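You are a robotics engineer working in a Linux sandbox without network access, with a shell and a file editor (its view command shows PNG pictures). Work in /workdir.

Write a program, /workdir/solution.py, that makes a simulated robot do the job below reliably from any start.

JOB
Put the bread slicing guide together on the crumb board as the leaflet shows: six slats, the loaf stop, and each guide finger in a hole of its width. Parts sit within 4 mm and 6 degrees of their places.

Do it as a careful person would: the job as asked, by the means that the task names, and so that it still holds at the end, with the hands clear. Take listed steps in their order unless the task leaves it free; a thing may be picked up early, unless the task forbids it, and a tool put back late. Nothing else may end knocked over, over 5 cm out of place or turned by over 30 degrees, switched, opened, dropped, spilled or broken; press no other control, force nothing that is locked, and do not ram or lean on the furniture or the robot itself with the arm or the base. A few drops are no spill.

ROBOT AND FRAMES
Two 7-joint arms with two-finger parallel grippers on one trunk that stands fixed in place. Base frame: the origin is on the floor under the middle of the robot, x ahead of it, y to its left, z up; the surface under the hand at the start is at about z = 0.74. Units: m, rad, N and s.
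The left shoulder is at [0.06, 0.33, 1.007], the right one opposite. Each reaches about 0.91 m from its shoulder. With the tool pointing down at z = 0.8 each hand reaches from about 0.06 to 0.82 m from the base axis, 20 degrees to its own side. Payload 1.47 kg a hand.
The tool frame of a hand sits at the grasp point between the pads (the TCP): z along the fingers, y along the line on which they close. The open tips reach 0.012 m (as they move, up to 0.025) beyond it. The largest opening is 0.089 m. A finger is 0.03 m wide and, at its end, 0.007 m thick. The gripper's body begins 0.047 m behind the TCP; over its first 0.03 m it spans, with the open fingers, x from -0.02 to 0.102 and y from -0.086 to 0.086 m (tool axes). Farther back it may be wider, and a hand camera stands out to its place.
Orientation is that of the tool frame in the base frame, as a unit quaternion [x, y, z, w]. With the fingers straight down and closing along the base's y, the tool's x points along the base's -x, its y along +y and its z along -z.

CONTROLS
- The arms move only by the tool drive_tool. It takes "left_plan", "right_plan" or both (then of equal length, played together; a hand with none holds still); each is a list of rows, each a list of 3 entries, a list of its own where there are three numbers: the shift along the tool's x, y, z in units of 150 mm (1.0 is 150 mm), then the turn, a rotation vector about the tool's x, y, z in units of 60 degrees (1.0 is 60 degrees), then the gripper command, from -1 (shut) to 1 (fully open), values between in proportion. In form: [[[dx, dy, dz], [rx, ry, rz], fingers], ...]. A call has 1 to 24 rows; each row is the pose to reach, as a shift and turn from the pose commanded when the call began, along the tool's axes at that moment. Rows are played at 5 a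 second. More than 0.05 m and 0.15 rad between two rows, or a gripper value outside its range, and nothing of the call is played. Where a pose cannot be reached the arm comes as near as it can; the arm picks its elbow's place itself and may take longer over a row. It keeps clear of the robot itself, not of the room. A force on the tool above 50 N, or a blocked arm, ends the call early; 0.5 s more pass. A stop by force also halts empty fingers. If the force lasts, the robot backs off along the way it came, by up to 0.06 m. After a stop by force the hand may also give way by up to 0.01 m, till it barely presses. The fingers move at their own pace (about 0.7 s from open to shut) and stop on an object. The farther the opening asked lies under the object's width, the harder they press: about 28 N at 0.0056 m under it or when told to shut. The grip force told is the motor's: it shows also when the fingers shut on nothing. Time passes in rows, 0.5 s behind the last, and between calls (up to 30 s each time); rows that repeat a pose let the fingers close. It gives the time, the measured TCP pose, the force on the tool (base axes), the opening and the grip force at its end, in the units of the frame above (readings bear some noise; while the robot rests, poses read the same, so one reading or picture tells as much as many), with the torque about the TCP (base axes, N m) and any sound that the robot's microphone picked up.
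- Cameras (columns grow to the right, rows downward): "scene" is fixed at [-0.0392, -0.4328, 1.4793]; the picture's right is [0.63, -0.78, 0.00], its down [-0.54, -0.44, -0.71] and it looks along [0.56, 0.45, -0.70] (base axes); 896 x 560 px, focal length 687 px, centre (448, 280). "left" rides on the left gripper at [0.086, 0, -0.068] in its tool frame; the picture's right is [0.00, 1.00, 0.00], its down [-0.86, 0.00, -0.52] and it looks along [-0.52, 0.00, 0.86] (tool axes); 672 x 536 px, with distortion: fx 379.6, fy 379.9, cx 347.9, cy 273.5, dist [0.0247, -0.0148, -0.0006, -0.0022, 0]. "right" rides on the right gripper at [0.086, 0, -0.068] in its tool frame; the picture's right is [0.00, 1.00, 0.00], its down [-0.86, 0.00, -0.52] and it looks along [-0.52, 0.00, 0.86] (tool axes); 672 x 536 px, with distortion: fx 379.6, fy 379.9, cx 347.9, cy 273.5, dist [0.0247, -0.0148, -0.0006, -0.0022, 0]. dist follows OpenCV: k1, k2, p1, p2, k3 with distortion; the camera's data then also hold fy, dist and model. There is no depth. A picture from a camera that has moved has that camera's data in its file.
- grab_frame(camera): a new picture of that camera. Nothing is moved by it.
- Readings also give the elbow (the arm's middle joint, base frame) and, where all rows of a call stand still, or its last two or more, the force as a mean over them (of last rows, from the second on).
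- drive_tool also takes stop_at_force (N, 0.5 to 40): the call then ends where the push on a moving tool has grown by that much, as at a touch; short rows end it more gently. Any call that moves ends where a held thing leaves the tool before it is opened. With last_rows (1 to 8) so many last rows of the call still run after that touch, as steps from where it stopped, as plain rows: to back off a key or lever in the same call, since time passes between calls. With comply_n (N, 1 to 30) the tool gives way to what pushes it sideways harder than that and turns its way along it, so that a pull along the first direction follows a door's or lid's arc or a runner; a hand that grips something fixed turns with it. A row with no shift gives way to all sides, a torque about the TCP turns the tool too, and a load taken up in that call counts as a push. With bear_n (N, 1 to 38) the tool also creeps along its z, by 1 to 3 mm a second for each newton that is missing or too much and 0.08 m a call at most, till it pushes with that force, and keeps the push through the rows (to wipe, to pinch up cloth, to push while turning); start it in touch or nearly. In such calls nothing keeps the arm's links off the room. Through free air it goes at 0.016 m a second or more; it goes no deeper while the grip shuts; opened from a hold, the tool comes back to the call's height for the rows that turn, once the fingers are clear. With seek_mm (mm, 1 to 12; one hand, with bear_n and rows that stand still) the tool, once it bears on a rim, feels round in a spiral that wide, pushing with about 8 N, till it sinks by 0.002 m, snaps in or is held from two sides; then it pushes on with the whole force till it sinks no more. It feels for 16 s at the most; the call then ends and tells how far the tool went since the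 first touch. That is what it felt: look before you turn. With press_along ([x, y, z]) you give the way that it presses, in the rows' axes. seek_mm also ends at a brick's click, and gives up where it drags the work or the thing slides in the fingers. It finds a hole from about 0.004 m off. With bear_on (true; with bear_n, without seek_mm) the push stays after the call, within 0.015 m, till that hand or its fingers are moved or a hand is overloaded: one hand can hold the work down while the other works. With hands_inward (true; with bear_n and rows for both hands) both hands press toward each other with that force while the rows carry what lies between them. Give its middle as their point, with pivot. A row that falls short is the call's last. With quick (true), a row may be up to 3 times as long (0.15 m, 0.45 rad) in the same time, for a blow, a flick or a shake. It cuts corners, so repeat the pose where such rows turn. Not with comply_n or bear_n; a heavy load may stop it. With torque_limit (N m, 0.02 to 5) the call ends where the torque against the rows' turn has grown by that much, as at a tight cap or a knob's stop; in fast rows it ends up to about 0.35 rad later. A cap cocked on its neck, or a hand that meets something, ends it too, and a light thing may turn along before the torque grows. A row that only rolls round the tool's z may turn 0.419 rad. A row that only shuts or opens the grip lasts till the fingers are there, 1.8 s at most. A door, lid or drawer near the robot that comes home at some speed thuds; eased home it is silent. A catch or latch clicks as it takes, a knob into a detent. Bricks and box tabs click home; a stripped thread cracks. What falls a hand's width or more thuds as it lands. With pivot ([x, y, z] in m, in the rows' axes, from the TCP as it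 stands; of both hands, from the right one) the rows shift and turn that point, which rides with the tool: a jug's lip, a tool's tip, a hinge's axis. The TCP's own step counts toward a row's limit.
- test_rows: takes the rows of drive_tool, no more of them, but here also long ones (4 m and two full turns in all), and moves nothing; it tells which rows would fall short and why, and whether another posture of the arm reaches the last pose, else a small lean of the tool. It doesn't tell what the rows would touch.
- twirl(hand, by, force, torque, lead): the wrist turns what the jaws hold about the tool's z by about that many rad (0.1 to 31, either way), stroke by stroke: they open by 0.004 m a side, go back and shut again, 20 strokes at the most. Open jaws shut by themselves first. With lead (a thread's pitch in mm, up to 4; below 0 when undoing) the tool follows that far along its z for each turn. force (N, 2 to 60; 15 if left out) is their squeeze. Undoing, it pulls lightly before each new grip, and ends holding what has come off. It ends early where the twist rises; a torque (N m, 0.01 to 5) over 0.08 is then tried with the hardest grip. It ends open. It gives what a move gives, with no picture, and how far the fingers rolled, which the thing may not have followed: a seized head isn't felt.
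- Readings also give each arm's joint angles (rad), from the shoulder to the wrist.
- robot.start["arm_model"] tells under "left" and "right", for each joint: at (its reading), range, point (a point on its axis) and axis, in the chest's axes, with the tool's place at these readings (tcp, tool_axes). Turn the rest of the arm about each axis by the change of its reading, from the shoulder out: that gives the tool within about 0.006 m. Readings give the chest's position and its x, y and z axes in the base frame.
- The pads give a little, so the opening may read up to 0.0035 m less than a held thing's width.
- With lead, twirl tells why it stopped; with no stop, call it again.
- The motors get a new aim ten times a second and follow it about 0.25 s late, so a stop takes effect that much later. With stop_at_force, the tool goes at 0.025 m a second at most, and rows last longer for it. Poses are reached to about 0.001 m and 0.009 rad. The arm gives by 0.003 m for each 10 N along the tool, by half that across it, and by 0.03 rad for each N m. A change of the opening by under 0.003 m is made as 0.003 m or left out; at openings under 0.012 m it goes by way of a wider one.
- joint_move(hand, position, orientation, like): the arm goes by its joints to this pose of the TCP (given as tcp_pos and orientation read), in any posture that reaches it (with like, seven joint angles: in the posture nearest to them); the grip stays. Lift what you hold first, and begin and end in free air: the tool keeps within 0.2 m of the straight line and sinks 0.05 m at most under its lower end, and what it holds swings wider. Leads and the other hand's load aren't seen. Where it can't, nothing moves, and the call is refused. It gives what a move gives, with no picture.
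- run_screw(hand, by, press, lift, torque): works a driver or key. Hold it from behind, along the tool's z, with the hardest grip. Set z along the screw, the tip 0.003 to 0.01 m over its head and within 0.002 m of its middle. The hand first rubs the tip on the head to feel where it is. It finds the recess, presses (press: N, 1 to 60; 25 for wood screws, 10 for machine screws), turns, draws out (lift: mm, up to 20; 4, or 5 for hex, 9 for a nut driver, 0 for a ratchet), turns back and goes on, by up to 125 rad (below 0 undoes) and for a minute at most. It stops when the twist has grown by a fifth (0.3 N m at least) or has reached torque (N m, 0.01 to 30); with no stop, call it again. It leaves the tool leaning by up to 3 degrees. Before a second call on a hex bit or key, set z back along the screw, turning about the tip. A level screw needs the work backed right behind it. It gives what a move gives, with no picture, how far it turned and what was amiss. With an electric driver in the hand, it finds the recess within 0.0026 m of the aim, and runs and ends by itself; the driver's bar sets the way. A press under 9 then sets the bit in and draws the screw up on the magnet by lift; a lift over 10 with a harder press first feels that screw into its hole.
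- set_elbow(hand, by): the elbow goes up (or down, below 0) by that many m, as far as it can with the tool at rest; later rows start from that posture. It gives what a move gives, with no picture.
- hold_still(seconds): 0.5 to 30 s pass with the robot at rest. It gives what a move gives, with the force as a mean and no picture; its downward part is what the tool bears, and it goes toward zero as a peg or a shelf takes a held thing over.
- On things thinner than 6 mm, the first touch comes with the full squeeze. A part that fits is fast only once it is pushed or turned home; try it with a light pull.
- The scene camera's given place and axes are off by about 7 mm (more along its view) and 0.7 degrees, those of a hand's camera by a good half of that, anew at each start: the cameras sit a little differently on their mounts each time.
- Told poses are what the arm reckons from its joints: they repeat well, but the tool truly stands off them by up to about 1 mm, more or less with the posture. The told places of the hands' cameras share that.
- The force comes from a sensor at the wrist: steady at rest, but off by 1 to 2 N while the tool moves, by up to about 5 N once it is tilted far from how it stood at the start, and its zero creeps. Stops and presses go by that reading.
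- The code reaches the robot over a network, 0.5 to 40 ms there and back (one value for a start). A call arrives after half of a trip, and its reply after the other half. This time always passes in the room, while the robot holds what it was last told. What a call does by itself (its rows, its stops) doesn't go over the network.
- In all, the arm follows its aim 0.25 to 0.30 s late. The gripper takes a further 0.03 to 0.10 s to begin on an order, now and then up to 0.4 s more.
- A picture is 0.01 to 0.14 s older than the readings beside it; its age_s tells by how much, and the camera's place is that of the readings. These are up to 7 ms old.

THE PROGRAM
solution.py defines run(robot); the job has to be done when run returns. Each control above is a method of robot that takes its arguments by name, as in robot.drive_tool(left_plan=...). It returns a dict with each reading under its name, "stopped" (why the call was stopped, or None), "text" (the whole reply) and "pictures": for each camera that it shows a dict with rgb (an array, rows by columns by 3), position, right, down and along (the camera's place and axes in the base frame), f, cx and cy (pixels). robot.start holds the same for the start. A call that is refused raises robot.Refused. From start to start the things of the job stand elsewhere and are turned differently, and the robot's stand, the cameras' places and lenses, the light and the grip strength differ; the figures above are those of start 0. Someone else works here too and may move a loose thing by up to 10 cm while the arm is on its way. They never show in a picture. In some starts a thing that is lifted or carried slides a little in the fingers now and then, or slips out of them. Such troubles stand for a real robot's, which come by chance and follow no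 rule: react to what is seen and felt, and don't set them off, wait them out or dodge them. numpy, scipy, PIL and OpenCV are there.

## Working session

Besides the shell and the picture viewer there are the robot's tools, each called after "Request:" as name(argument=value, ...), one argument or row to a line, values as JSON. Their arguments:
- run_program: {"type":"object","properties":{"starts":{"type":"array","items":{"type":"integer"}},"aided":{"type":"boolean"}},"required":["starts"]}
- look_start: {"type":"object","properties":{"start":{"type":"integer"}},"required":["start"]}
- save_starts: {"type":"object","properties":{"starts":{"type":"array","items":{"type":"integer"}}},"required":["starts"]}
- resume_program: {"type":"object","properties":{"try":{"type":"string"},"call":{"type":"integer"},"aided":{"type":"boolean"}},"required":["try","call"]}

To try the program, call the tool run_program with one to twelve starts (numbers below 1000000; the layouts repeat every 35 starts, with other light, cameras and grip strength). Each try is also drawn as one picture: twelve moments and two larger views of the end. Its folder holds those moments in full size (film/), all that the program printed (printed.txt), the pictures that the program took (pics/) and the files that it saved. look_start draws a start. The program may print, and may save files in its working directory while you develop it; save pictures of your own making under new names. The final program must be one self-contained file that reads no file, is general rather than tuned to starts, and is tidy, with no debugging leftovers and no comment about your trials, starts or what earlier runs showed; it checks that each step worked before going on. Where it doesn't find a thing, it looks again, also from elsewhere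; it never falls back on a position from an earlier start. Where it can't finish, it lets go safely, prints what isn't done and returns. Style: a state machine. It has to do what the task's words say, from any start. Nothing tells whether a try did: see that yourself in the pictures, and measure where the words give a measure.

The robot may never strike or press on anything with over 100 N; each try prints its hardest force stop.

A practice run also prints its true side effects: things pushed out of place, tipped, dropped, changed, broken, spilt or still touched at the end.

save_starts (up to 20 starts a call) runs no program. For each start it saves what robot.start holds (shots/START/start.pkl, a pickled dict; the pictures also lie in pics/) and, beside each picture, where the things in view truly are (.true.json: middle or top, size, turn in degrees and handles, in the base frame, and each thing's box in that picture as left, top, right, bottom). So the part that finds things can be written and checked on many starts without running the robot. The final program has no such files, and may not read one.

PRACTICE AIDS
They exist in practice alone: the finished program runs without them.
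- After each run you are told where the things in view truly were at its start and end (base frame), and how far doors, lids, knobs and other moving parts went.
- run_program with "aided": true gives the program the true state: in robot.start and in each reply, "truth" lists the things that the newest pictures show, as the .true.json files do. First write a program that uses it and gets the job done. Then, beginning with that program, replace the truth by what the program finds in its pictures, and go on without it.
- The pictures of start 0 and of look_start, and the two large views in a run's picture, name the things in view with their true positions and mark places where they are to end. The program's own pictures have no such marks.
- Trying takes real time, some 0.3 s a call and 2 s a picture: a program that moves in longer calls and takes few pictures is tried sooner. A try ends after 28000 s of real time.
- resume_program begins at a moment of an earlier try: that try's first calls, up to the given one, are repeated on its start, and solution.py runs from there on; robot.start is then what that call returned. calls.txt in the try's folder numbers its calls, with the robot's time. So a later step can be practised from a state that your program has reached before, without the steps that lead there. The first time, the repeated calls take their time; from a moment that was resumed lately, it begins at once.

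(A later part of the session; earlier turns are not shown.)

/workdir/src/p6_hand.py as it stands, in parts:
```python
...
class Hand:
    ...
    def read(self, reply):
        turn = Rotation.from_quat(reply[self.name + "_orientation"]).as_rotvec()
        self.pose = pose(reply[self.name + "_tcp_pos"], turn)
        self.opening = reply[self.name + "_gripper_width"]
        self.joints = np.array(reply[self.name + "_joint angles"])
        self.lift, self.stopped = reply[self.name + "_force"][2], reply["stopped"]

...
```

Request:
run_program(
  starts=[200,201,202,203,204,205,206,207,208,209,210,211],
  aided=false,
)

```text
start 200: the program ran to its end; ended at 1533 s after 1103 calls; force stops 0; side effects: none; picture: runs/027_start200/film.png
truly, at the start (base frame, m): crumb board middle [0.538, 0.04, 0.756], turned 150.0 degrees; board slat middle [0.48, 0.245, 0.746], turned 102.0 degrees; board slat middle [0.444, -0.25, 0.746], turned -4.0 degrees; board slat middle [0.479, 0.431, 0.746], turned -22.0 degrees; board slat middle [0.492, -0.236, 0.746], turned 1.0 degrees; board slat middle [0.579, 0.352, 0.746], turned -178.0 degrees; board slat middle [0.584, -0.208, 0.746], turned 35.0 degrees; loaf stop middle [0.755, 0.002, 0.78], turned -8.0 degrees; narrow guide finger middle [0.735, -0.256, 0.798], turned -94.0 degrees; narrow guide finger middle [0.683, -0.192, 0.798], turned -94.0 degrees; medium guide finger middle [0.739, -0.196, 0.798], turned -94.0 degrees; medium guide finger middle [0.731, -0.316, 0.798], turned -94.0 degrees; wide guide finger middle [0.675, -0.312, 0.798], turned -94.0 degrees; wide guide finger middle [0.679, -0.252, 0.798], turned -94.0 degrees; narrow guide finger middle [0.647, 0.24, 0.798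], turned -95.0 degrees; narrow guide finger middle [0.703, 0.235, 0.798], turned -95.0 degrees
truly, at the end (base frame, m): crumb board middle [0.538, 0.04, 0.756], turned 150.0 degrees; board slat middle [0.547, 0.036, 0.766], turned -30.0 degrees; board slat middle [0.581, 0.016, 0.766], turned 150.0 degrees; board slat middle [0.513, 0.055, 0.766], turned 150.0 degrees; board slat middle [0.446, 0.094, 0.766], turned 150.0 degrees; board slat middle [0.479, 0.075, 0.766], turned -30.0 degrees; board slat middle [0.614, -0.003, 0.766], turned 150.0 degrees; loaf stop middle [0.641, -0.019, 0.79], turned -30.0 degrees; narrow guide finger middle [0.586, -0.079, 0.802], turned 60.0 degrees; narrow guide finger middle [0.572, -0.072, 0.802], turned 150.0 degrees; medium guide finger middle [0.555, -0.062, 0.802], turned -30.0 degrees; medium guide finger middle [0.536, -0.051, 0.802], turned -30.0 degrees; wide guide finger middle [0.514, -0.038, 0.802], turned -30.0 degrees; wide guide finger middle [0.488, -0.023, 0.802], turned -30.0 degrees; narrow guide finger middle [0.666, 0.059, 0.802], turned -120.0 degrees; narrow guide finger middle [0.652, 0.067, 0.802], turned -120.0 degrees
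approach: the slat is not where it was
carry: the loaf stop cannot be brought into its seat
The slicing guide is put together.

start 201: the program ran to its end; ended at 1396 s after 1005 calls; force stops 0; side effects: none; picture: runs/027_start201/film.png
truly, at the start (base frame, m): crumb board middle [0.593, -0.034, 0.756], turned -30.0 degrees; board slat middle [0.486, 0.208, 0.746], turned -151.0 degrees; board slat middle [0.47, -0.287, 0.746], turned -173.0 degrees; board slat middle [0.573, 0.219, 0.746], turned 171.0 degrees; board slat middle [0.536, -0.306, 0.746], turned 17.0 degrees; board slat middle [0.84, 0.275, 0.746], turned 43.0 degrees; board slat middle [0.737, -0.5, 0.746], turned -54.0 degrees; loaf stop middle [0.783, 0.041, 0.78], turned -3.0 degrees; narrow guide finger middle [0.692, -0.302, 0.798], turned -65.0 degrees; narrow guide finger middle [0.616, -0.272, 0.798], turned -65.0 degrees; medium guide finger middle [0.666, -0.248, 0.798], turned -65.0 degrees; medium guide finger middle [0.718, -0.357, 0.798], turned -65.0 degrees; wide guide finger middle [0.667, -0.38, 0.798], turned -65.0 degrees; wide guide finger middle [0.641, -0.326, 0.798], turned -65.0 degrees; narrow guide finger middle [0.686, 0.166, 0.798], turned -88.0 degrees; narrow guide finger middle [0.742, 0.168, 0.798], turned -88.0 degrees
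truly, at the end (base frame, m): crumb board middle [0.593, -0.034, 0.756], turned -30.0 degrees; board slat middle [0.619, -0.048, 0.766], turned 150.0 degrees; board slat middle [0.652, -0.068, 0.766], turned -30.0 degrees; board slat middle [0.551, -0.009, 0.766], turned -30.0 degrees; board slat middle [0.517, 0.011, 0.766], turned 150.0 degrees; board slat middle [0.585, -0.029, 0.766], turned 150.0 degrees; board slat middle [0.686, -0.087, 0.766], turned -30.0 degrees; loaf stop middle [0.49, 0.026, 0.79], turned -30.0 degrees; narrow guide finger middle [0.479, -0.06, 0.802], turned 150.0 degrees; narrow guide finger middle [0.546, 0.086, 0.802], turned 150.0 degrees; medium guide finger middle [0.515, -0.081, 0.802], turned -30.0 degrees; medium guide finger middle [0.595, 0.058, 0.802], turned 150.0 degrees; wide guide finger middle [0.563, -0.109, 0.802], turned 150.0 degrees; wide guide finger middle [0.538, -0.094, 0.802], turned 150.0 degrees; narrow guide finger middle [0.56, 0.078, 0.802], turned -120.0 degrees; narrow guide finger middle [0.465, -0.052, 0.802], turned -120.0 degrees
approach: the slat is not where it was
The slicing guide is put together.

start 202: the program ran to its end; ended at 1934 s after 1447 calls; force stops 0; side effects: none; picture: runs/027_start202/film.png
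truly, at the start (base frame, m): crumb board middle [0.595, 0.053, 0.756], turned -122.0 degrees; board slat middle [0.472, 0.42, 0.746], turned 171.0 degrees; board slat middle [0.499, -0.343, 0.746], turned -172.0 degrees; board slat middle [0.544, 0.353, 0.746], turned 2.0 degrees; board slat middle [0.555, -0.198, 0.746], turned 3.0 degrees; board slat middle [0.596, 0.318, 0.746], turned -1.0 degrees; board slat middle [0.636, -0.268, 0.746], turned 10.0 degrees; loaf stop middle [0.778, -0.024, 0.78], turned -2.0 degrees; narrow guide finger middle [0.786, -0.223, 0.798], turned -89.0 degrees; narrow guide finger middle [0.729, -0.164, 0.798], turned -89.0 degrees; medium guide finger middle [0.785, -0.163, 0.798], turned -89.0 degrees; medium guide finger middle [0.788, -0.283, 0.798], turned -89.0 degrees; wide guide finger middle [0.732, -0.284, 0.798], turned -89.0 degrees; wide guide finger middle [0.73, -0.224, 0.798], turned -89.0 degrees; narrow guide finger middle [0.655, 0.276, 0.798], turned -94.0 degrees; narrow guide finger middle [0.711, 0.272, 0.798], turned -94.0 degrees
truly, at the end (base frame, m): crumb board middle [0.595, 0.053, 0.756], turned -122.0 degrees; board slat middle [0.642, 0.128, 0.766], turned 58.0 degrees; board slat middle [0.56, -0.005, 0.766], turned 58.0 degrees; board slat middle [0.621, 0.094, 0.766], turned 58.0 degrees; board slat middle [0.6, 0.062, 0.766], turned -122.0 degrees; board slat middle [0.539, -0.038, 0.766], turned 58.0 degrees; board slat middle [0.58, 0.029, 0.766], turned 58.0 degrees; loaf stop middle [0.658, 0.154, 0.79], turned 58.0 degrees; narrow guide finger middle [0.58, 0.181, 0.802], turned -32.0 degrees; narrow guide finger middle [0.572, 0.168, 0.802], turned -32.0 degrees; medium guide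 finger middle [0.563, 0.151, 0.802], turned 58.0 degrees; medium guide finger middle [0.55, 0.133, 0.802], turned 58.0 degrees; wide guide finger middle [0.537, 0.111, 0.802], turned 58.0 degrees; wide guide finger middle [0.521, 0.085, 0.802], turned -122.0 degrees; narrow guide finger middle [0.716, 0.097, 0.802], turned -122.0 degrees; narrow guide finger middle [0.708, 0.083, 0.802], turned -32.0 degrees
approach: the slat is not where it was
carry: the wide guide finger cannot be brought into its seat
carry: the left hand did not get there: stopped in row 4 (left hand): the held thing left the tool; the commanded pose is now the measured one
The slicing guide is put together.

start 203: the program ran to its end; ended at 1308 s after 972 calls; force stops 0; side effects: none; picture: runs/027_start203/film.png
truly, at the start (base frame, m): crumb board middle [0.549, 0.048, 0.756], turned 88.0 degrees; board slat middle [0.464, 0.363, 0.746], turned 20.0 degrees; board slat middle [0.582, -0.367, 0.746], turned 67.0 degrees; board slat middle [0.76, 0.303, 0.746], turned 165.0 degrees; board slat middle [0.436, -0.206, 0.746], turned -25.0 degrees; board slat middle [0.627, 0.499, 0.746], turned 139.0 degrees; board slat middle [0.623, -0.246, 0.746], turned -175.0 degrees; loaf stop middle [0.717, -0.005, 0.78], turned -23.0 degrees; narrow guide finger middle [0.754, -0.209, 0.798], turned -93.0 degrees; narrow guide finger middle [0.701, -0.147, 0.798], turned -93.0 degrees; medium guide finger middle [0.757, -0.149, 0.798], turned -93.0 degrees; medium guide finger middle [0.752, -0.269, 0.798], turned -93.0 degrees; wide guide finger middle [0.696, -0.266, 0.798], turned -93.0 degrees; wide guide finger middle [0.699, -0.207, 0.798], turned -93.0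 degrees; narrow guide finger middle [0.637, 0.265, 0.798], turned -90.0 degrees; narrow guide finger middle [0.693, 0.265, 0.798], turned -90.0 degrees
truly, at the end (base frame, m): crumb board middle [0.549, 0.048, 0.756], turned 88.0 degrees; board slat middle [0.55, 0.077, 0.766], turned 87.0 degrees; board slat middle [0.552, 0.116, 0.766], turned 88.0 degrees; board slat middle [0.553, 0.155, 0.766], turned 88.0 degrees; board slat middle [0.547, -0.001, 0.766], turned 87.0 degrees; board slat middle [0.545, -0.04, 0.766], turned 88.0 degrees; board slat middle [0.548, 0.038, 0.766], turned -92.0 degrees; loaf stop middle [0.544, -0.072, 0.79], turned 88.0 degrees; narrow guide finger middle [0.624, -0.057, 0.802], turned -2.0 degrees; narrow guide finger middle [0.625, -0.04, 0.802], turned -2.0 degrees; medium guide finger middle [0.626, -0.022, 0.802], turned -93.0 degrees; medium guide finger middle [0.627, 0.001, 0.802], turned -92.0 degrees; wide guide finger middle [0.469, 0.063, 0.802], turned 88.0 degrees; wide guide finger middle [0.468, 0.033, 0.802], turned -92.0 degrees; narrow guide finger middle [0.464, -0.05, 0.802], turned -2.0 degrees; narrow guide finger middle [0.465, -0.034, 0.802], turned -92.0 degrees
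carry: the left hand did not get there: stopped in row 1 (left hand): the held thing left the tool; the commanded pose is now the measured one
The slicing guide is put together.

start 204: the program ran to its end; ended at 1582 s after 1163 calls; force stops 0; side effects: none; picture: runs/027_start204/film.png
truly, at the start (base frame, m): crumb board middle [0.583, -0.012, 0.756], turned 6.0 degrees; board slat middle [0.634, 0.282, 0.746], turned -13.0 degrees; board slat middle [0.484, -0.247, 0.746], turned -7.0 degrees; board slat middle [0.559, 0.301, 0.746], turned 0.0 degrees; board slat middle [0.616, -0.214, 0.746], turned -177.0 degrees; board slat middle [0.471, 0.253, 0.746], turned -10.0 degrees; board slat middle [0.852, -0.304, 0.746], turned -72.0 degrees; loaf stop middle [0.801, -0.028, 0.78], turned 16.0 degrees; narrow guide finger middle [0.74, -0.263, 0.798], turned -89.0 degrees; narrow guide finger middle [0.683, -0.205, 0.798], turned -89.0 degrees; medium guide finger middle [0.739, -0.203, 0.798], turned -89.0 degrees; medium guide finger middle [0.742, -0.323, 0.798], turned -89.0 degrees; wide guide finger middle [0.686, -0.324, 0.798], turned -89.0 degrees; wide guide finger middle [0.684, -0.264, 0.798], turned -89.0 degrees; narrow guide finger middle [0.717, 0.163, 0.798], turned -104.0 degrees; narrow guide finger middle [0.771, 0.149, 0.798], turned -104.0 degrees
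truly, at the end (base frame, m): crumb board middle [0.583, -0.012, 0.756], turned 6.0 degrees; board slat middle [0.534, -0.017, 0.766], turned -174.0 degrees; board slat middle [0.496, -0.022, 0.766], turned -174.0 degrees; board slat middle [0.651, -0.005, 0.766], turned 7.0 degrees; board slat middle [0.612, -0.009, 0.766], turned 6.0 degrees; board slat middle [0.573, -0.013, 0.766], turned -174.0 degrees; board slat middle [0.69, 0.0, 0.766], turned 6.0 degrees; loaf stop middle [0.465, -0.026, 0.79], turned 6.0 degrees; narrow guide finger middle [0.508, -0.101, 0.802], turned -84.0 degrees; narrow guide finger middle [0.49, 0.058, 0.802], turned -84.0 degrees; medium guide finger middle [0.548, -0.096, 0.802], turned -174.0 degrees; medium guide finger middle [0.509, 0.06, 0.802], turned 6.0 degrees; wide guide finger middle [0.587, 0.069, 0.802], turned -174.0 degrees; wide guide finger middle [0.557, 0.065, 0.802], turned 6.0 degrees; narrow guide finger middle [0.474, 0.056, 0.802], turned -84.0 degrees; narrow guide finger middle [0.492, -0.103, 0.802], turned -84.0 degrees
carry: the right hand did not get there: stopped in row 7 (right hand): the held thing left the tool; the commanded pose is now the measured one
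carry: the left hand did not get there: stopped in row 7 (left hand): the held thing left the tool; the commanded pose is now the measured one
The slicing guide is put together.

start 205: the program ran to its end; ended at 1391 s after 1039 calls; force stops 0; side effects: none; picture: runs/027_start205/film.png
truly, at the start (base frame, m): crumb board middle [0.542, 0.108, 0.756], turned -20.0 degrees; board slat middle [0.417, 0.341, 0.746], turned 13.0 degrees; board slat middle [0.446, -0.177, 0.746], turned -171.0 degrees; board slat middle [0.527, 0.334, 0.746], turned 172.0 degrees; board slat middle [0.509, -0.182, 0.746], turned 3.0 degrees; board slat middle [0.476, 0.5, 0.746], turned -99.0 degrees; board slat middle [0.61, -0.205, 0.746], turned -7.0 degrees; loaf stop middle [0.741, 0.16, 0.78], turned -12.0 degrees; narrow guide finger middle [0.744, -0.134, 0.798], turned -76.0 degrees; narrow guide finger middle [0.675, -0.09, 0.798], turned -76.0 degrees; medium guide finger middle [0.729, -0.076, 0.798], turned -76.0 degrees; medium guide finger middle [0.759, -0.192, 0.798], turned -76.0 degrees; wide guide finger middle [0.704, -0.206, 0.798], turned -76.0 degrees; wide guide finger middle [0.69, -0.148, 0.798], turned -76.0 degrees; narrow guide finger middle [0.654, 0.357, 0.798], turned -60.0 degrees; narrow guide finger middle [0.703, 0.385, 0.798], turned -60.0 degrees
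truly, at the end (base frame, m): crumb board middle [0.542, 0.108, 0.756], turned -20.0 degrees; board slat middle [0.459, 0.138, 0.766], turned -20.0 degrees; board slat middle [0.606, 0.085, 0.766], turned -20.0 degrees; board slat middle [0.643, 0.071, 0.766], turned -20.0 degrees; board slat middle [0.569, 0.098, 0.766], turned -20.0 degrees; board slat middle [0.496, 0.125, 0.766], turned -20.0 degrees; board slat middle [0.533, 0.112, 0.766], turned -20.0 degrees; loaf stop middle [0.43, 0.149, 0.79], turned 160.0 degrees; narrow guide finger middle [0.419, 0.068, 0.802], turned -110.0 degrees; narrow guide finger middle [0.434, 0.063, 0.802], turned -20.0 degrees; medium guide finger middle [0.473, 0.048, 0.802], turned 160.0 degrees; medium guide finger middle [0.452, 0.056, 0.802], turned 160.0 degrees; wide guide finger middle [0.525, 0.029, 0.802], turned 160.0 degrees; wide guide finger middle [0.498, 0.039, 0.802], turned 160.0 degrees; narrow guide finger middle [0.49, 0.213, 0.802], turned -110.0 degrees; narrow guide finger middle [0.475, 0.218, 0.802], turned 70.0 degrees
approach: the slat is not where it was
The slicing guide is put together.

start 206: the program ran to its end; ended at 1226 s after 913 calls; force stops 0; side effects: none; picture: runs/027_start206/film.png
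truly, at the start (base frame, m): crumb board middle [0.459, -0.008, 0.756], turned -99.0 degrees; board slat middle [0.428, 0.305, 0.746], turned 5.0 degrees; board slat middle [0.379, -0.272, 0.746], turned 29.0 degrees; board slat middle [0.5, 0.416, 0.746], turned -100.0 degrees; board slat middle [0.578, -0.27, 0.746], turned -22.0 degrees; board slat middle [0.692, 0.233, 0.746], turned 7.0 degrees; board slat middle [0.484, -0.299, 0.746], turned 24.0 degrees; loaf stop middle [0.678, -0.019, 0.78], turned -3.0 degrees; narrow guide finger middle [0.719, -0.265, 0.798], turned -86.0 degrees; narrow guide finger middle [0.659, -0.209, 0.798], turned -86.0 degrees; medium guide finger middle [0.715, -0.205, 0.798], turned -86.0 degrees; medium guide finger middle [0.724, -0.325, 0.798], turned -86.0 degrees; wide guide finger middle [0.668, -0.329, 0.798], turned -86.0 degrees; wide guide finger middle [0.663, -0.269, 0.798], turned -86.0 degrees; narrow guide finger middle [0.547, 0.217, 0.798], turned -100.0 degrees; narrow guide finger middle [0.602, 0.207, 0.798], turned -100.0 degrees
truly, at the end (base frame, m): crumb board middle [0.459, -0.008, 0.756], turned -99.0 degrees; board slat middle [0.467, 0.04, 0.766], turned 81.0 degrees; board slat middle [0.449, -0.075, 0.766], turned 81.0 degrees; board slat middle [0.472, 0.079, 0.766], turned 81.0 degrees; board slat middle [0.455, -0.036, 0.766], turned 81.0 degrees; board slat middle [0.461, 0.002, 0.766], turned -99.0 degrees; board slat middle [0.444, -0.114, 0.766], turned 82.0 degrees; loaf stop middle [0.477, 0.11, 0.79], turned -99.0 degrees; narrow guide finger middle [0.395, 0.104, 0.802], turned -99.0 degrees; narrow guide finger middle [0.393, 0.088, 0.802], turned -99.0 degrees; medium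 guide finger middle [0.39, 0.069, 0.802], turned 81.0 degrees; medium guide finger middle [0.548, 0.045, 0.802], turned -99.0 degrees; wide guide finger middle [0.383, 0.021, 0.802], turned -99.0 degrees; wide guide finger middle [0.537, -0.032, 0.802], turned -98.0 degrees; narrow guide finger middle [0.551, 0.064, 0.802], turned 171.0 degrees; narrow guide finger middle [0.553, 0.08, 0.802], turned 81.0 degrees
The slicing guide is put together.

start 207: the program ran to its end; ended at 1415 s after 1037 calls; force stops 0; side effects: none; picture: runs/027_start207/film.png
truly, at the start (base frame, m): crumb board middle [0.512, -0.057, 0.756], turned -91.0 degrees; board slat middle [0.315, 0.129, 0.746], turned -142.0 degrees; board slat middle [0.475, -0.309, 0.746], turned 171.0 degrees; board slat middle [0.411, 0.242, 0.746], turned -1.0 degrees; board slat middle [0.381, -0.28, 0.746], turned 28.0 degrees; board slat middle [0.461, 0.237, 0.746], turned -8.0 degrees; board slat middle [0.413, -0.491, 0.746], turned -88.0 degrees; loaf stop middle [0.665, -0.056, 0.78], turned 4.0 degrees; narrow guide finger middle [0.605, -0.327, 0.798], turned -101.0 degrees; narrow guide finger middle [0.562, -0.257, 0.798], turned -101.0 degrees; medium guide finger middle [0.616, -0.268, 0.798], turned -101.0 degrees; medium guide finger middle [0.593, -0.386, 0.798], turned -101.0 degrees; wide guide finger middle [0.538, -0.375, 0.798], turned -101.0 degrees; wide guide finger middle [0.55, -0.316, 0.798], turned -101.0 degrees; narrow guide finger middle [0.547, 0.169, 0.798], turned -82.0 degrees; narrow guide finger middle [0.602, 0.176, 0.798], turned -82.0 degrees
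truly, at the end (base frame, m): crumb board middle [0.513, -0.057, 0.756], turned -91.0 degrees; board slat middle [0.51, -0.164, 0.766], turned -91.0 degrees; board slat middle [0.513, -0.047, 0.766], turned -91.0 degrees; board slat middle [0.511, -0.125, 0.766], turned 88.0 degrees; board slat middle [0.515, 0.031, 0.766], turned -91.0 degrees; board slat middle [0.512, -0.086, 0.766], turned 89.0 degrees; board slat middle [0.513, -0.008, 0.766], turned -91.0 degrees; loaf stop middle [0.515, 0.061, 0.79], turned -91.0 degrees; narrow guide finger middle [0.594, 0.026, 0.802], turned -1.0 degrees; narrow guide finger middle [0.595, 0.042, 0.802], turned -91.0 degrees; medium guide finger middle [0.594, -0.015, 0.802], turned -91.0 degrees; medium guide finger middle [0.594, 0.007, 0.802], turned 88.0 degrees; wide guide finger middle [0.593, -0.041, 0.802], turned -91.0 degrees; wide guide finger middle [0.433, -0.037, 0.802], turned 89.0 degrees; narrow guide finger middle [0.434, 0.03, 0.802], turned 179.0 degrees; narrow guide finger middle [0.434, 0.046, 0.803], turned 89.0 degrees
approach: the slat is not where it was
carry: the right hand did not get there: stopped in row 3 (right hand): the held thing left the tool; the commanded pose is now the measured one
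The slicing guide is put together.

start 208: the program ran to its end; ended at 1324 s after 982 calls; force stops 0; side effects: none; picture: runs/027_start208/film.png
truly, at the start (base frame, m): crumb board middle [0.583, 0.054, 0.756], turned 37.0 degrees; board slat middle [0.495, 0.342, 0.746], turned 7.0 degrees; board slat middle [0.489, -0.216, 0.746], turned 4.0 degrees; board slat middle [0.562, 0.336, 0.746], turned -178.0 degrees; board slat middle [0.545, -0.215, 0.746], turned 4.0 degrees; board slat middle [0.637, 0.31, 0.746], turned 1.0 degrees; board slat middle [0.788, -0.277, 0.746], turned -96.0 degrees; loaf stop middle [0.787, 0.162, 0.78], turned 11.0 degrees; narrow guide finger middle [0.657, -0.224, 0.798], turned -92.0 degrees; narrow guide finger middle [0.602, -0.162, 0.798], turned -92.0 degrees; medium guide finger middle [0.658, -0.164, 0.798], turned -92.0 degrees; medium guide finger middle [0.655, -0.284, 0.798], turned -92.0 degrees; wide guide finger middle [0.599, -0.282, 0.798], turned -92.0 degrees; wide guide finger middle [0.601, -0.222, 0.798], turned -92.0 degrees; narrow guide finger middle [0.725, 0.295, 0.798], turned -83.0 degrees; narrow guide finger middle [0.78, 0.302, 0.798], turned -83.0 degrees
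truly, at the end (base frame, m): crumb board middle [0.583, 0.054, 0.756], turned 37.0 degrees; board slat middle [0.638, 0.095, 0.766], turned -143.0 degrees; board slat middle [0.544, 0.025, 0.766], turned 37.0 degrees; board slat middle [0.606, 0.072, 0.766], turned -143.0 degrees; board slat middle [0.512, 0.001, 0.766], turned 37.0 degrees; board slat middle [0.668, 0.118, 0.766], turned 37.0 degrees; board slat middle [0.575, 0.048, 0.766], turned 37.0 degrees; loaf stop middle [0.487, -0.017, 0.79], turned 37.0 degrees; narrow guide finger middle [0.467, 0.067, 0.802], turned 37.0 degrees; narrow guide finger middle [0.562, -0.061, 0.802], turned -53.0 degrees; medium guide finger middle [0.481, 0.079, 0.802], turned 37.0 degrees; medium guide finger middle [0.5, 0.092, 0.802], turned 37.0 degrees; wide guide finger middle [0.616, -0.02, 0.802], turned 36.0 degrees; wide guide finger middle [0.521, 0.108, 0.802], turned 37.0 degrees; narrow guide finger middle [0.453, 0.058, 0.802], turned -53.0 degrees; narrow guide finger middle [0.549, -0.07, 0.802], turned -53.0 degrees
The slicing guide is put together.

start 209: the program ran to its end; ended at 1355 s after 980 calls; force stops 0; side effects: none; picture: runs/027_start209/film.png
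truly, at the start (base frame, m): crumb board middle [0.574, -0.055, 0.756], turned 83.0 degrees; board slat middle [0.408, 0.226, 0.746], turned 3.0 degrees; board slat middle [0.464, -0.325, 0.746], turned 35.0 degrees; board slat middle [0.414, 0.014, 0.746], turned -2.0 degrees; board slat middle [0.552, -0.332, 0.746], turned -7.0 degrees; board slat middle [0.54, 0.238, 0.746], turned -28.0 degrees; board slat middle [0.66, -0.45, 0.746], turned 81.0 degrees; loaf stop middle [0.747, -0.056, 0.78], turned -37.0 degrees; narrow guide finger middle [0.708, -0.313, 0.798], turned -84.0 degrees; narrow guide finger middle [0.646, -0.259, 0.798], turned -84.0 degrees; medium guide finger middle [0.702, -0.254, 0.798], turned -84.0 degrees; medium guide finger middle [0.714, -0.373, 0.798], turned -84.0 degrees; wide guide finger middle [0.659, -0.379, 0.798], turned -84.0 degrees; wide guide finger middle [0.653, -0.319, 0.798], turned -84.0 degrees; narrow guide finger middle [0.648, 0.173, 0.798], turned -116.0 degrees; narrow guide finger middle [0.699, 0.149, 0.798], turned -116.0 degrees
truly, at the end (base frame, m): crumb board middle [0.574, -0.055, 0.756], turned 83.0 degrees; board slat middle [0.584, 0.012, 0.766], turned -97.0 degrees; board slat middle [0.573, -0.065, 0.766], turned -97.0 degrees; board slat middle [0.568, -0.104, 0.766], turned 82.0 degrees; board slat middle [0.563, -0.142, 0.766], turned 83.0 degrees; board slat middle [0.579, -0.026, 0.766], turned -98.0 degrees; board slat middle [0.589, 0.051, 0.766], turned 83.0 degrees; loaf stop middle [0.559, -0.173, 0.79], turned -97.0 degrees; narrow guide finger middle [0.64, -0.166, 0.802], turned -7.0 degrees; narrow guide finger middle [0.642, -0.15, 0.802], turned 83.0 degrees; medium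 guide finger middle [0.648, -0.11, 0.802], turned 82.0 degrees; medium guide finger middle [0.645, -0.131, 0.802], turned 83.0 degrees; wide guide finger middle [0.655, -0.054, 0.802], turned -97.0 degrees; wide guide finger middle [0.652, -0.083, 0.802], turned 83.0 degrees; narrow guide finger middle [0.482, -0.145, 0.802], turned -7.0 degrees; narrow guide finger middle [0.484, -0.129, 0.802], turned -7.0 degrees
carry: the right hand did not get there: stopped in row 6 (right hand): the held thing left the tool; the commanded pose is now the measured one
The slicing guide is put together.

start 210: the program ran to its end; ended at 1330 s after 970 calls; force stops 0; side effects: none; picture: runs/027_start210/film.png
truly, at the start (base frame, m): crumb board middle [0.409, -0.019, 0.756], turned -4.0 degrees; board slat middle [0.317, 0.205, 0.746], turned 33.0 degrees; board slat middle [0.422, -0.262, 0.746], turned 132.0 degrees; board slat middle [0.419, 0.29, 0.746], turned -4.0 degrees; board slat middle [0.734, -0.168, 0.746], turned 158.0 degrees; board slat middle [0.467, 0.173, 0.746], turned 78.0 degrees; board slat middle [0.301, -0.211, 0.746], turned -9.0 degrees; loaf stop middle [0.639, 0.064, 0.78], turned -11.0 degrees; narrow guide finger middle [0.589, -0.232, 0.798], turned -89.0 degrees; narrow guide finger middle [0.532, -0.173, 0.798], turned -89.0 degrees; medium guide finger middle [0.588, -0.172, 0.798], turned -89.0 degrees; medium guide finger middle [0.591, -0.292, 0.798], turned -89.0 degrees; wide guide finger middle [0.535, -0.293, 0.798], turned -89.0 degrees; wide guide finger middle [0.533, -0.233, 0.798], turned -89.0 degrees; narrow guide finger middle [0.484, 0.278, 0.798], turned -92.0 degrees; narrow guide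 finger middle [0.54, 0.277, 0.798], turned -92.0 degrees
truly, at the end (base frame, m): crumb board middle [0.409, -0.019, 0.756], turned -4.0 degrees; board slat middle [0.438, -0.021, 0.766], turned -5.0 degrees; board slat middle [0.321, -0.012, 0.766], turned 176.0 degrees; board slat middle [0.36, -0.015, 0.766], turned 175.0 degrees; board slat middle [0.516, -0.027, 0.766], turned 176.0 degrees; board slat middle [0.399, -0.018, 0.766], turned 176.0 degrees; board slat middle [0.477, -0.024, 0.766], turned -5.0 degrees; loaf stop middle [0.29, -0.01, 0.79], turned -5.0 degrees; narrow guide finger middle [0.314, 0.069, 0.802], turned 176.0 degrees; narrow guide finger middle [0.318, -0.092, 0.802], turned 176.0 degrees; medium guide finger middle [0.337, -0.094, 0.802], turned -4.0 degrees; medium guide finger middle [0.359, -0.096, 0.802], turned -4.0 degrees; wide guide finger middle [0.398, 0.062, 0.802], turned -4.0 degrees; wide guide finger middle [0.427, 0.06, 0.802], turned -4.0 degrees; narrow guide finger middle [0.33, 0.067, 0.802], turned -95.0 degrees; narrow guide finger middle [0.302, -0.091, 0.802], turned 175.0 degrees
approach: the slat is not where it was
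The slicing guide is put together.

start 211: the program ran to its end; ended at 1322 s after 974 calls; force stops 0; side effects: none; picture: runs/027_start211/film.png
truly, at the start (base frame, m): crumb board middle [0.645, 0.173, 0.756], turned -86.0 degrees; board slat middle [0.477, 0.178, 0.746], turned 38.0 degrees; board slat middle [0.568, -0.105, 0.746], turned -4.0 degrees; board slat middle [0.458, 0.4, 0.746], turned 170.0 degrees; board slat middle [0.478, 0.026, 0.746], turned 146.0 degrees; board slat middle [0.543, 0.404, 0.746], turned 9.0 degrees; board slat middle [0.554, -0.219, 0.746], turned -91.0 degrees; loaf stop middle [0.803, 0.082, 0.78], turned 11.0 degrees; narrow guide finger middle [0.755, -0.131, 0.798], turned -95.0 degrees; narrow guide finger middle [0.704, -0.067, 0.798], turned -95.0 degrees; medium guide finger middle [0.76, -0.072, 0.798], turned -95.0 degrees; medium guide finger middle [0.75, -0.191, 0.798], turned -95.0 degrees; wide guide finger middle [0.694, -0.186, 0.798], turned -95.0 degrees; wide guide finger middle [0.699, -0.126, 0.798], turned -95.0 degrees; narrow guide finger middle [0.633, 0.421, 0.798], turned -78.0 degrees; narrow guide finger middle [0.687, 0.432, 0.798], turned -78.0 degrees
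truly, at the end (base frame, m): crumb board middle [0.644, 0.173, 0.756], turned -86.0 degrees; board slat middle [0.643, 0.183, 0.766], turned -86.0 degrees; board slat middle [0.641, 0.222, 0.766], turned -86.0 degrees; board slat middle [0.638, 0.261, 0.766], turned 94.0 degrees; board slat middle [0.649, 0.105, 0.766], turned 94.0 degrees; board slat middle [0.646, 0.144, 0.766], turned 94.0 degrees; board slat middle [0.652, 0.066, 0.766], turned -86.0 degrees; loaf stop middle [0.635, 0.291, 0.79], turned 94.0 degrees; narrow guide finger middle [0.557, 0.251, 0.802], turned 4.0 degrees; narrow guide finger middle [0.556, 0.268, 0.803], turned -176.0 degrees; medium guide finger middle [0.559, 0.232, 0.802], turned -86.0 degrees; medium guide finger middle [0.56, 0.21, 0.802], turned -86.0 degrees; wide guide finger middle [0.565, 0.155, 0.802], turned -86.0 degrees; wide guide finger middle [0.562, 0.184, 0.802], turned -86.0 degrees; narrow guide finger middle [0.717, 0.263, 0.802], turned -176.0 degrees; narrow guide finger middle [0.716, 0.28, 0.802], turned -86.0 degrees
approach: the slat is not where it was
The slicing guide is put together.
```

```bash
cd /workdir && ls runs/027_start200 runs/027_start200/film; ls runs/027_start200/pics | tail -5; head -c 600 runs/027_start200/calls.txt; tail -n 3 runs/027_start200/calls.txt; cat runs/027_start200/printed.txt; cat summ.py; python -c "
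import json,glob
f=sorted(glob.glob('runs/027_start200/pics/*.json'))[-1]; print(f, open(f).read()[:800])"
```

```text
runs/027_start200:
calls.txt
film
film.png
pics
printed.txt
solution.py

runs/027_start200/film:
00_0s.png
01_35s.png
02_104s.png
03_151s.png
04_241s.png
05_344s.png
06_527s.png
07_740s.png
08_919s.png
09_1074s.png
10_1324s.png
11_1533s.png
976_left.png
991_left.json
991_left.png
994_left.json
994_left.png
1 3.8 s joint_move
2 4.8 s drive_tool
3 8.2 s joint_move
4 9.2 s drive_tool
5 10.0 s joint_move
6 11.0 s drive_tool
7 11.0 s grab_frame
8 13.6 s joint_move
9 15.4 s drive_tool
10 15.4 s grab_frame
11 16.7 s joint_move
12 17.7 s drive_tool
13 17.7 s grab_frame
14 19.3 s joint_move
15 20.3 s drive_tool
16 20.4 s grab_frame
17 22.2 s joint_move
18 23.1 s drive_tool
19 23.9 s joint_move
20 24.9 s drive_tool
21 24.9 s grab_frame
22 26.7 s joint_move
23 27.7 s drive_tool
24 27.7 s grab_frame
25 29.1 s joint_move
26 30.1 s drive_tool
27 30.1 s grab_frame
28 31.7 s joint_move
29 32.7 s drive_tool
30 31101 1529.6 s drive_tool
1102 1532.1 s joint_move
1103 1533.1 s drive_tool
approach: the slat is not where it was
carry: the loaf stop cannot be brought into its seat
The slicing guide is put together.
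import sys,glob,re
W=int(sys.argv[2]) if len(sys.argv)>2 else 170
for f in sorted(glob.glob(f'runs/{sys.argv[1]}*/dev.txt'),key=lambda f:int(re.search(r'start(\d+)',f).group(1))):
    L=open(f).read().split('\n'); print('==',f.split('/')[1],L[-2][:100]); nl=0
    for l in L:
        if re.search(r'\] locate \(',l):
            nl+=1; m=re.search(r'parts (\d+) open (\d+) suspects (.*) loose (.*)',l)
            if m.group(1)!='19' or m.group(4)!='[]' or m.group(3)!='[]': print('  ',l.split()[0],'locate',m.group(0)[:W])
        elif 'RAISED' in l and 'dev drop' not in l: print('  ',re.sub(r'stopped in row.*?hand\): |; the commanded.*|Setback|RAISED ','',l)[:W])
        elif 'MISMATCH' in l or 'Error' in l or 'step None' in l or 'put_down' in l: print('  ',l[:W])
runs/027_start200/pics/994_left.json {"position": [0.6974, 0.041, 0.9509], "right": [-0.501, -0.8655, -0.0052], "down": [-0.7411, 0.4259, 0.519], "along": [-0.447, 0.2638, -0.8548], "f": 379.6, "cx": 347.9, "cy": 273.5, "fy": 379.9, "dist": [0.0247, -0.0148, -0.0006, -0.0022, 0], "model": "radial", "age_s": 0.124}
```

View /workdir/runs/027_start200/film.png

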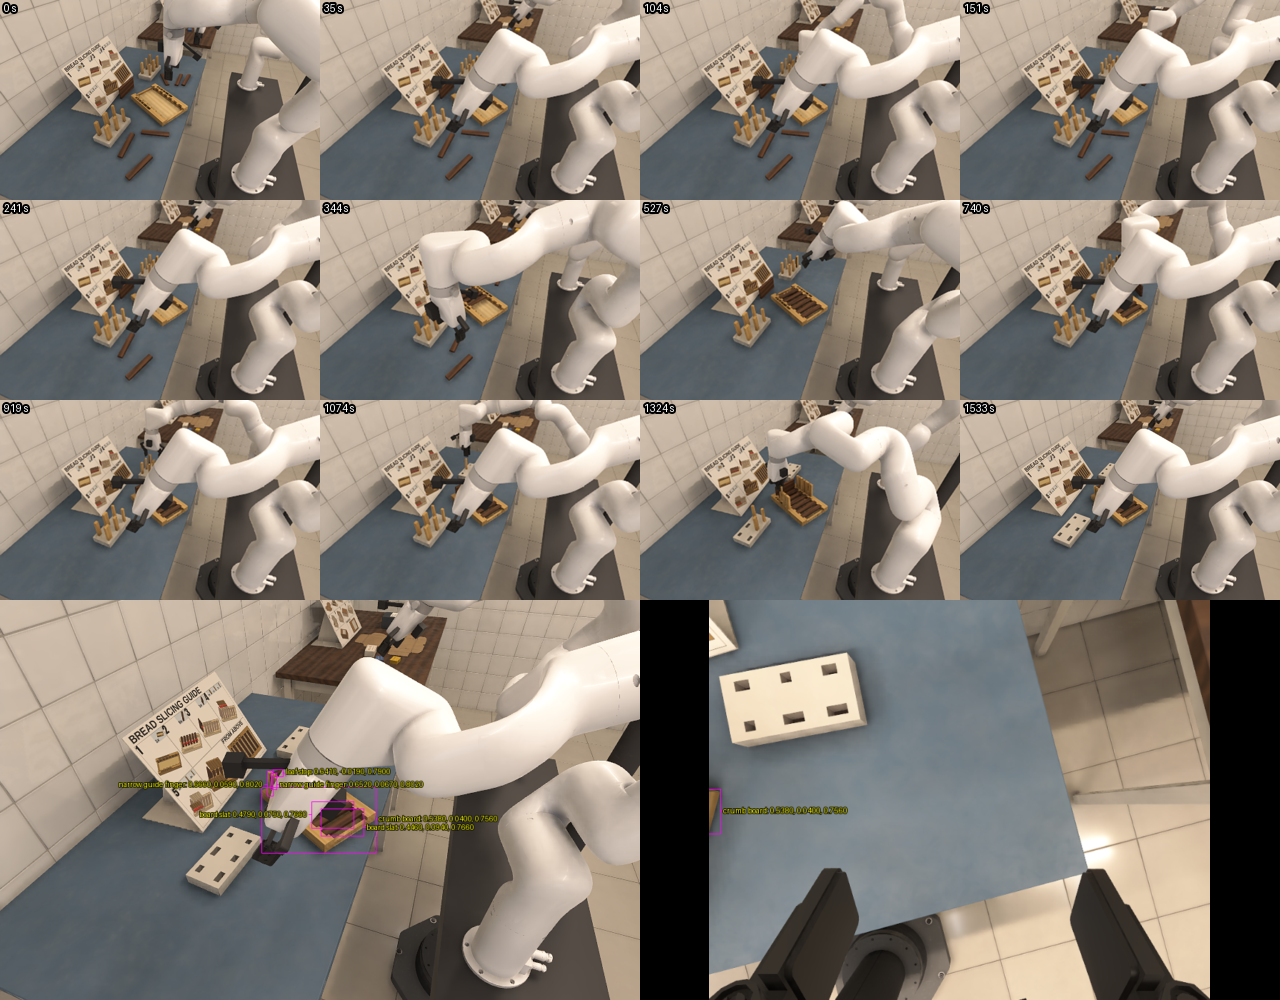

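```bash
cd /workdir && cat > endviews.py <<'EOF'
import sys,glob,cv2,numpy as np,re
run=sys.argv[1]; back=[int(x) for x in sys.argv[2].split(',')]; part=slice(*[int(x) for x in sys.argv[3].split(':')])
tiles=[]
for d in sorted(glob.glob(f'runs/{run}_start*'),key=lambda d:int(d.split('start')[-1]))[part]:
    fs=sorted((f for f in glob.glob(d+'/pics/*.png') if 'scene' not in f),key=lambda f:int(f.split('/')[-1].split('_')[0]))
    for b in back:
        im=cv2.imread(fs[-b])[20:440,90:610].copy()
        cv2.putText(im,d.split('_')[-1]+' '+fs[-b].split('/')[-1][:-4],(5,20),0,.6,(0,0,255),2); tiles.append(im)
while len(tiles)%4: tiles.append(tiles[0]*0)
cv2.imwrite('pics/'+(sys.argv[4] if len(sys.argv)>4 else 'r')+'.png',np.vstack([np.hstack(tiles[i:i+4]) for i in range(0,len(tiles),4)]))
EOF
python endviews.py 027 1,4 0:6 e1; python endviews.py 027 1,4 6:12 e2
```

```text
(no output)
```

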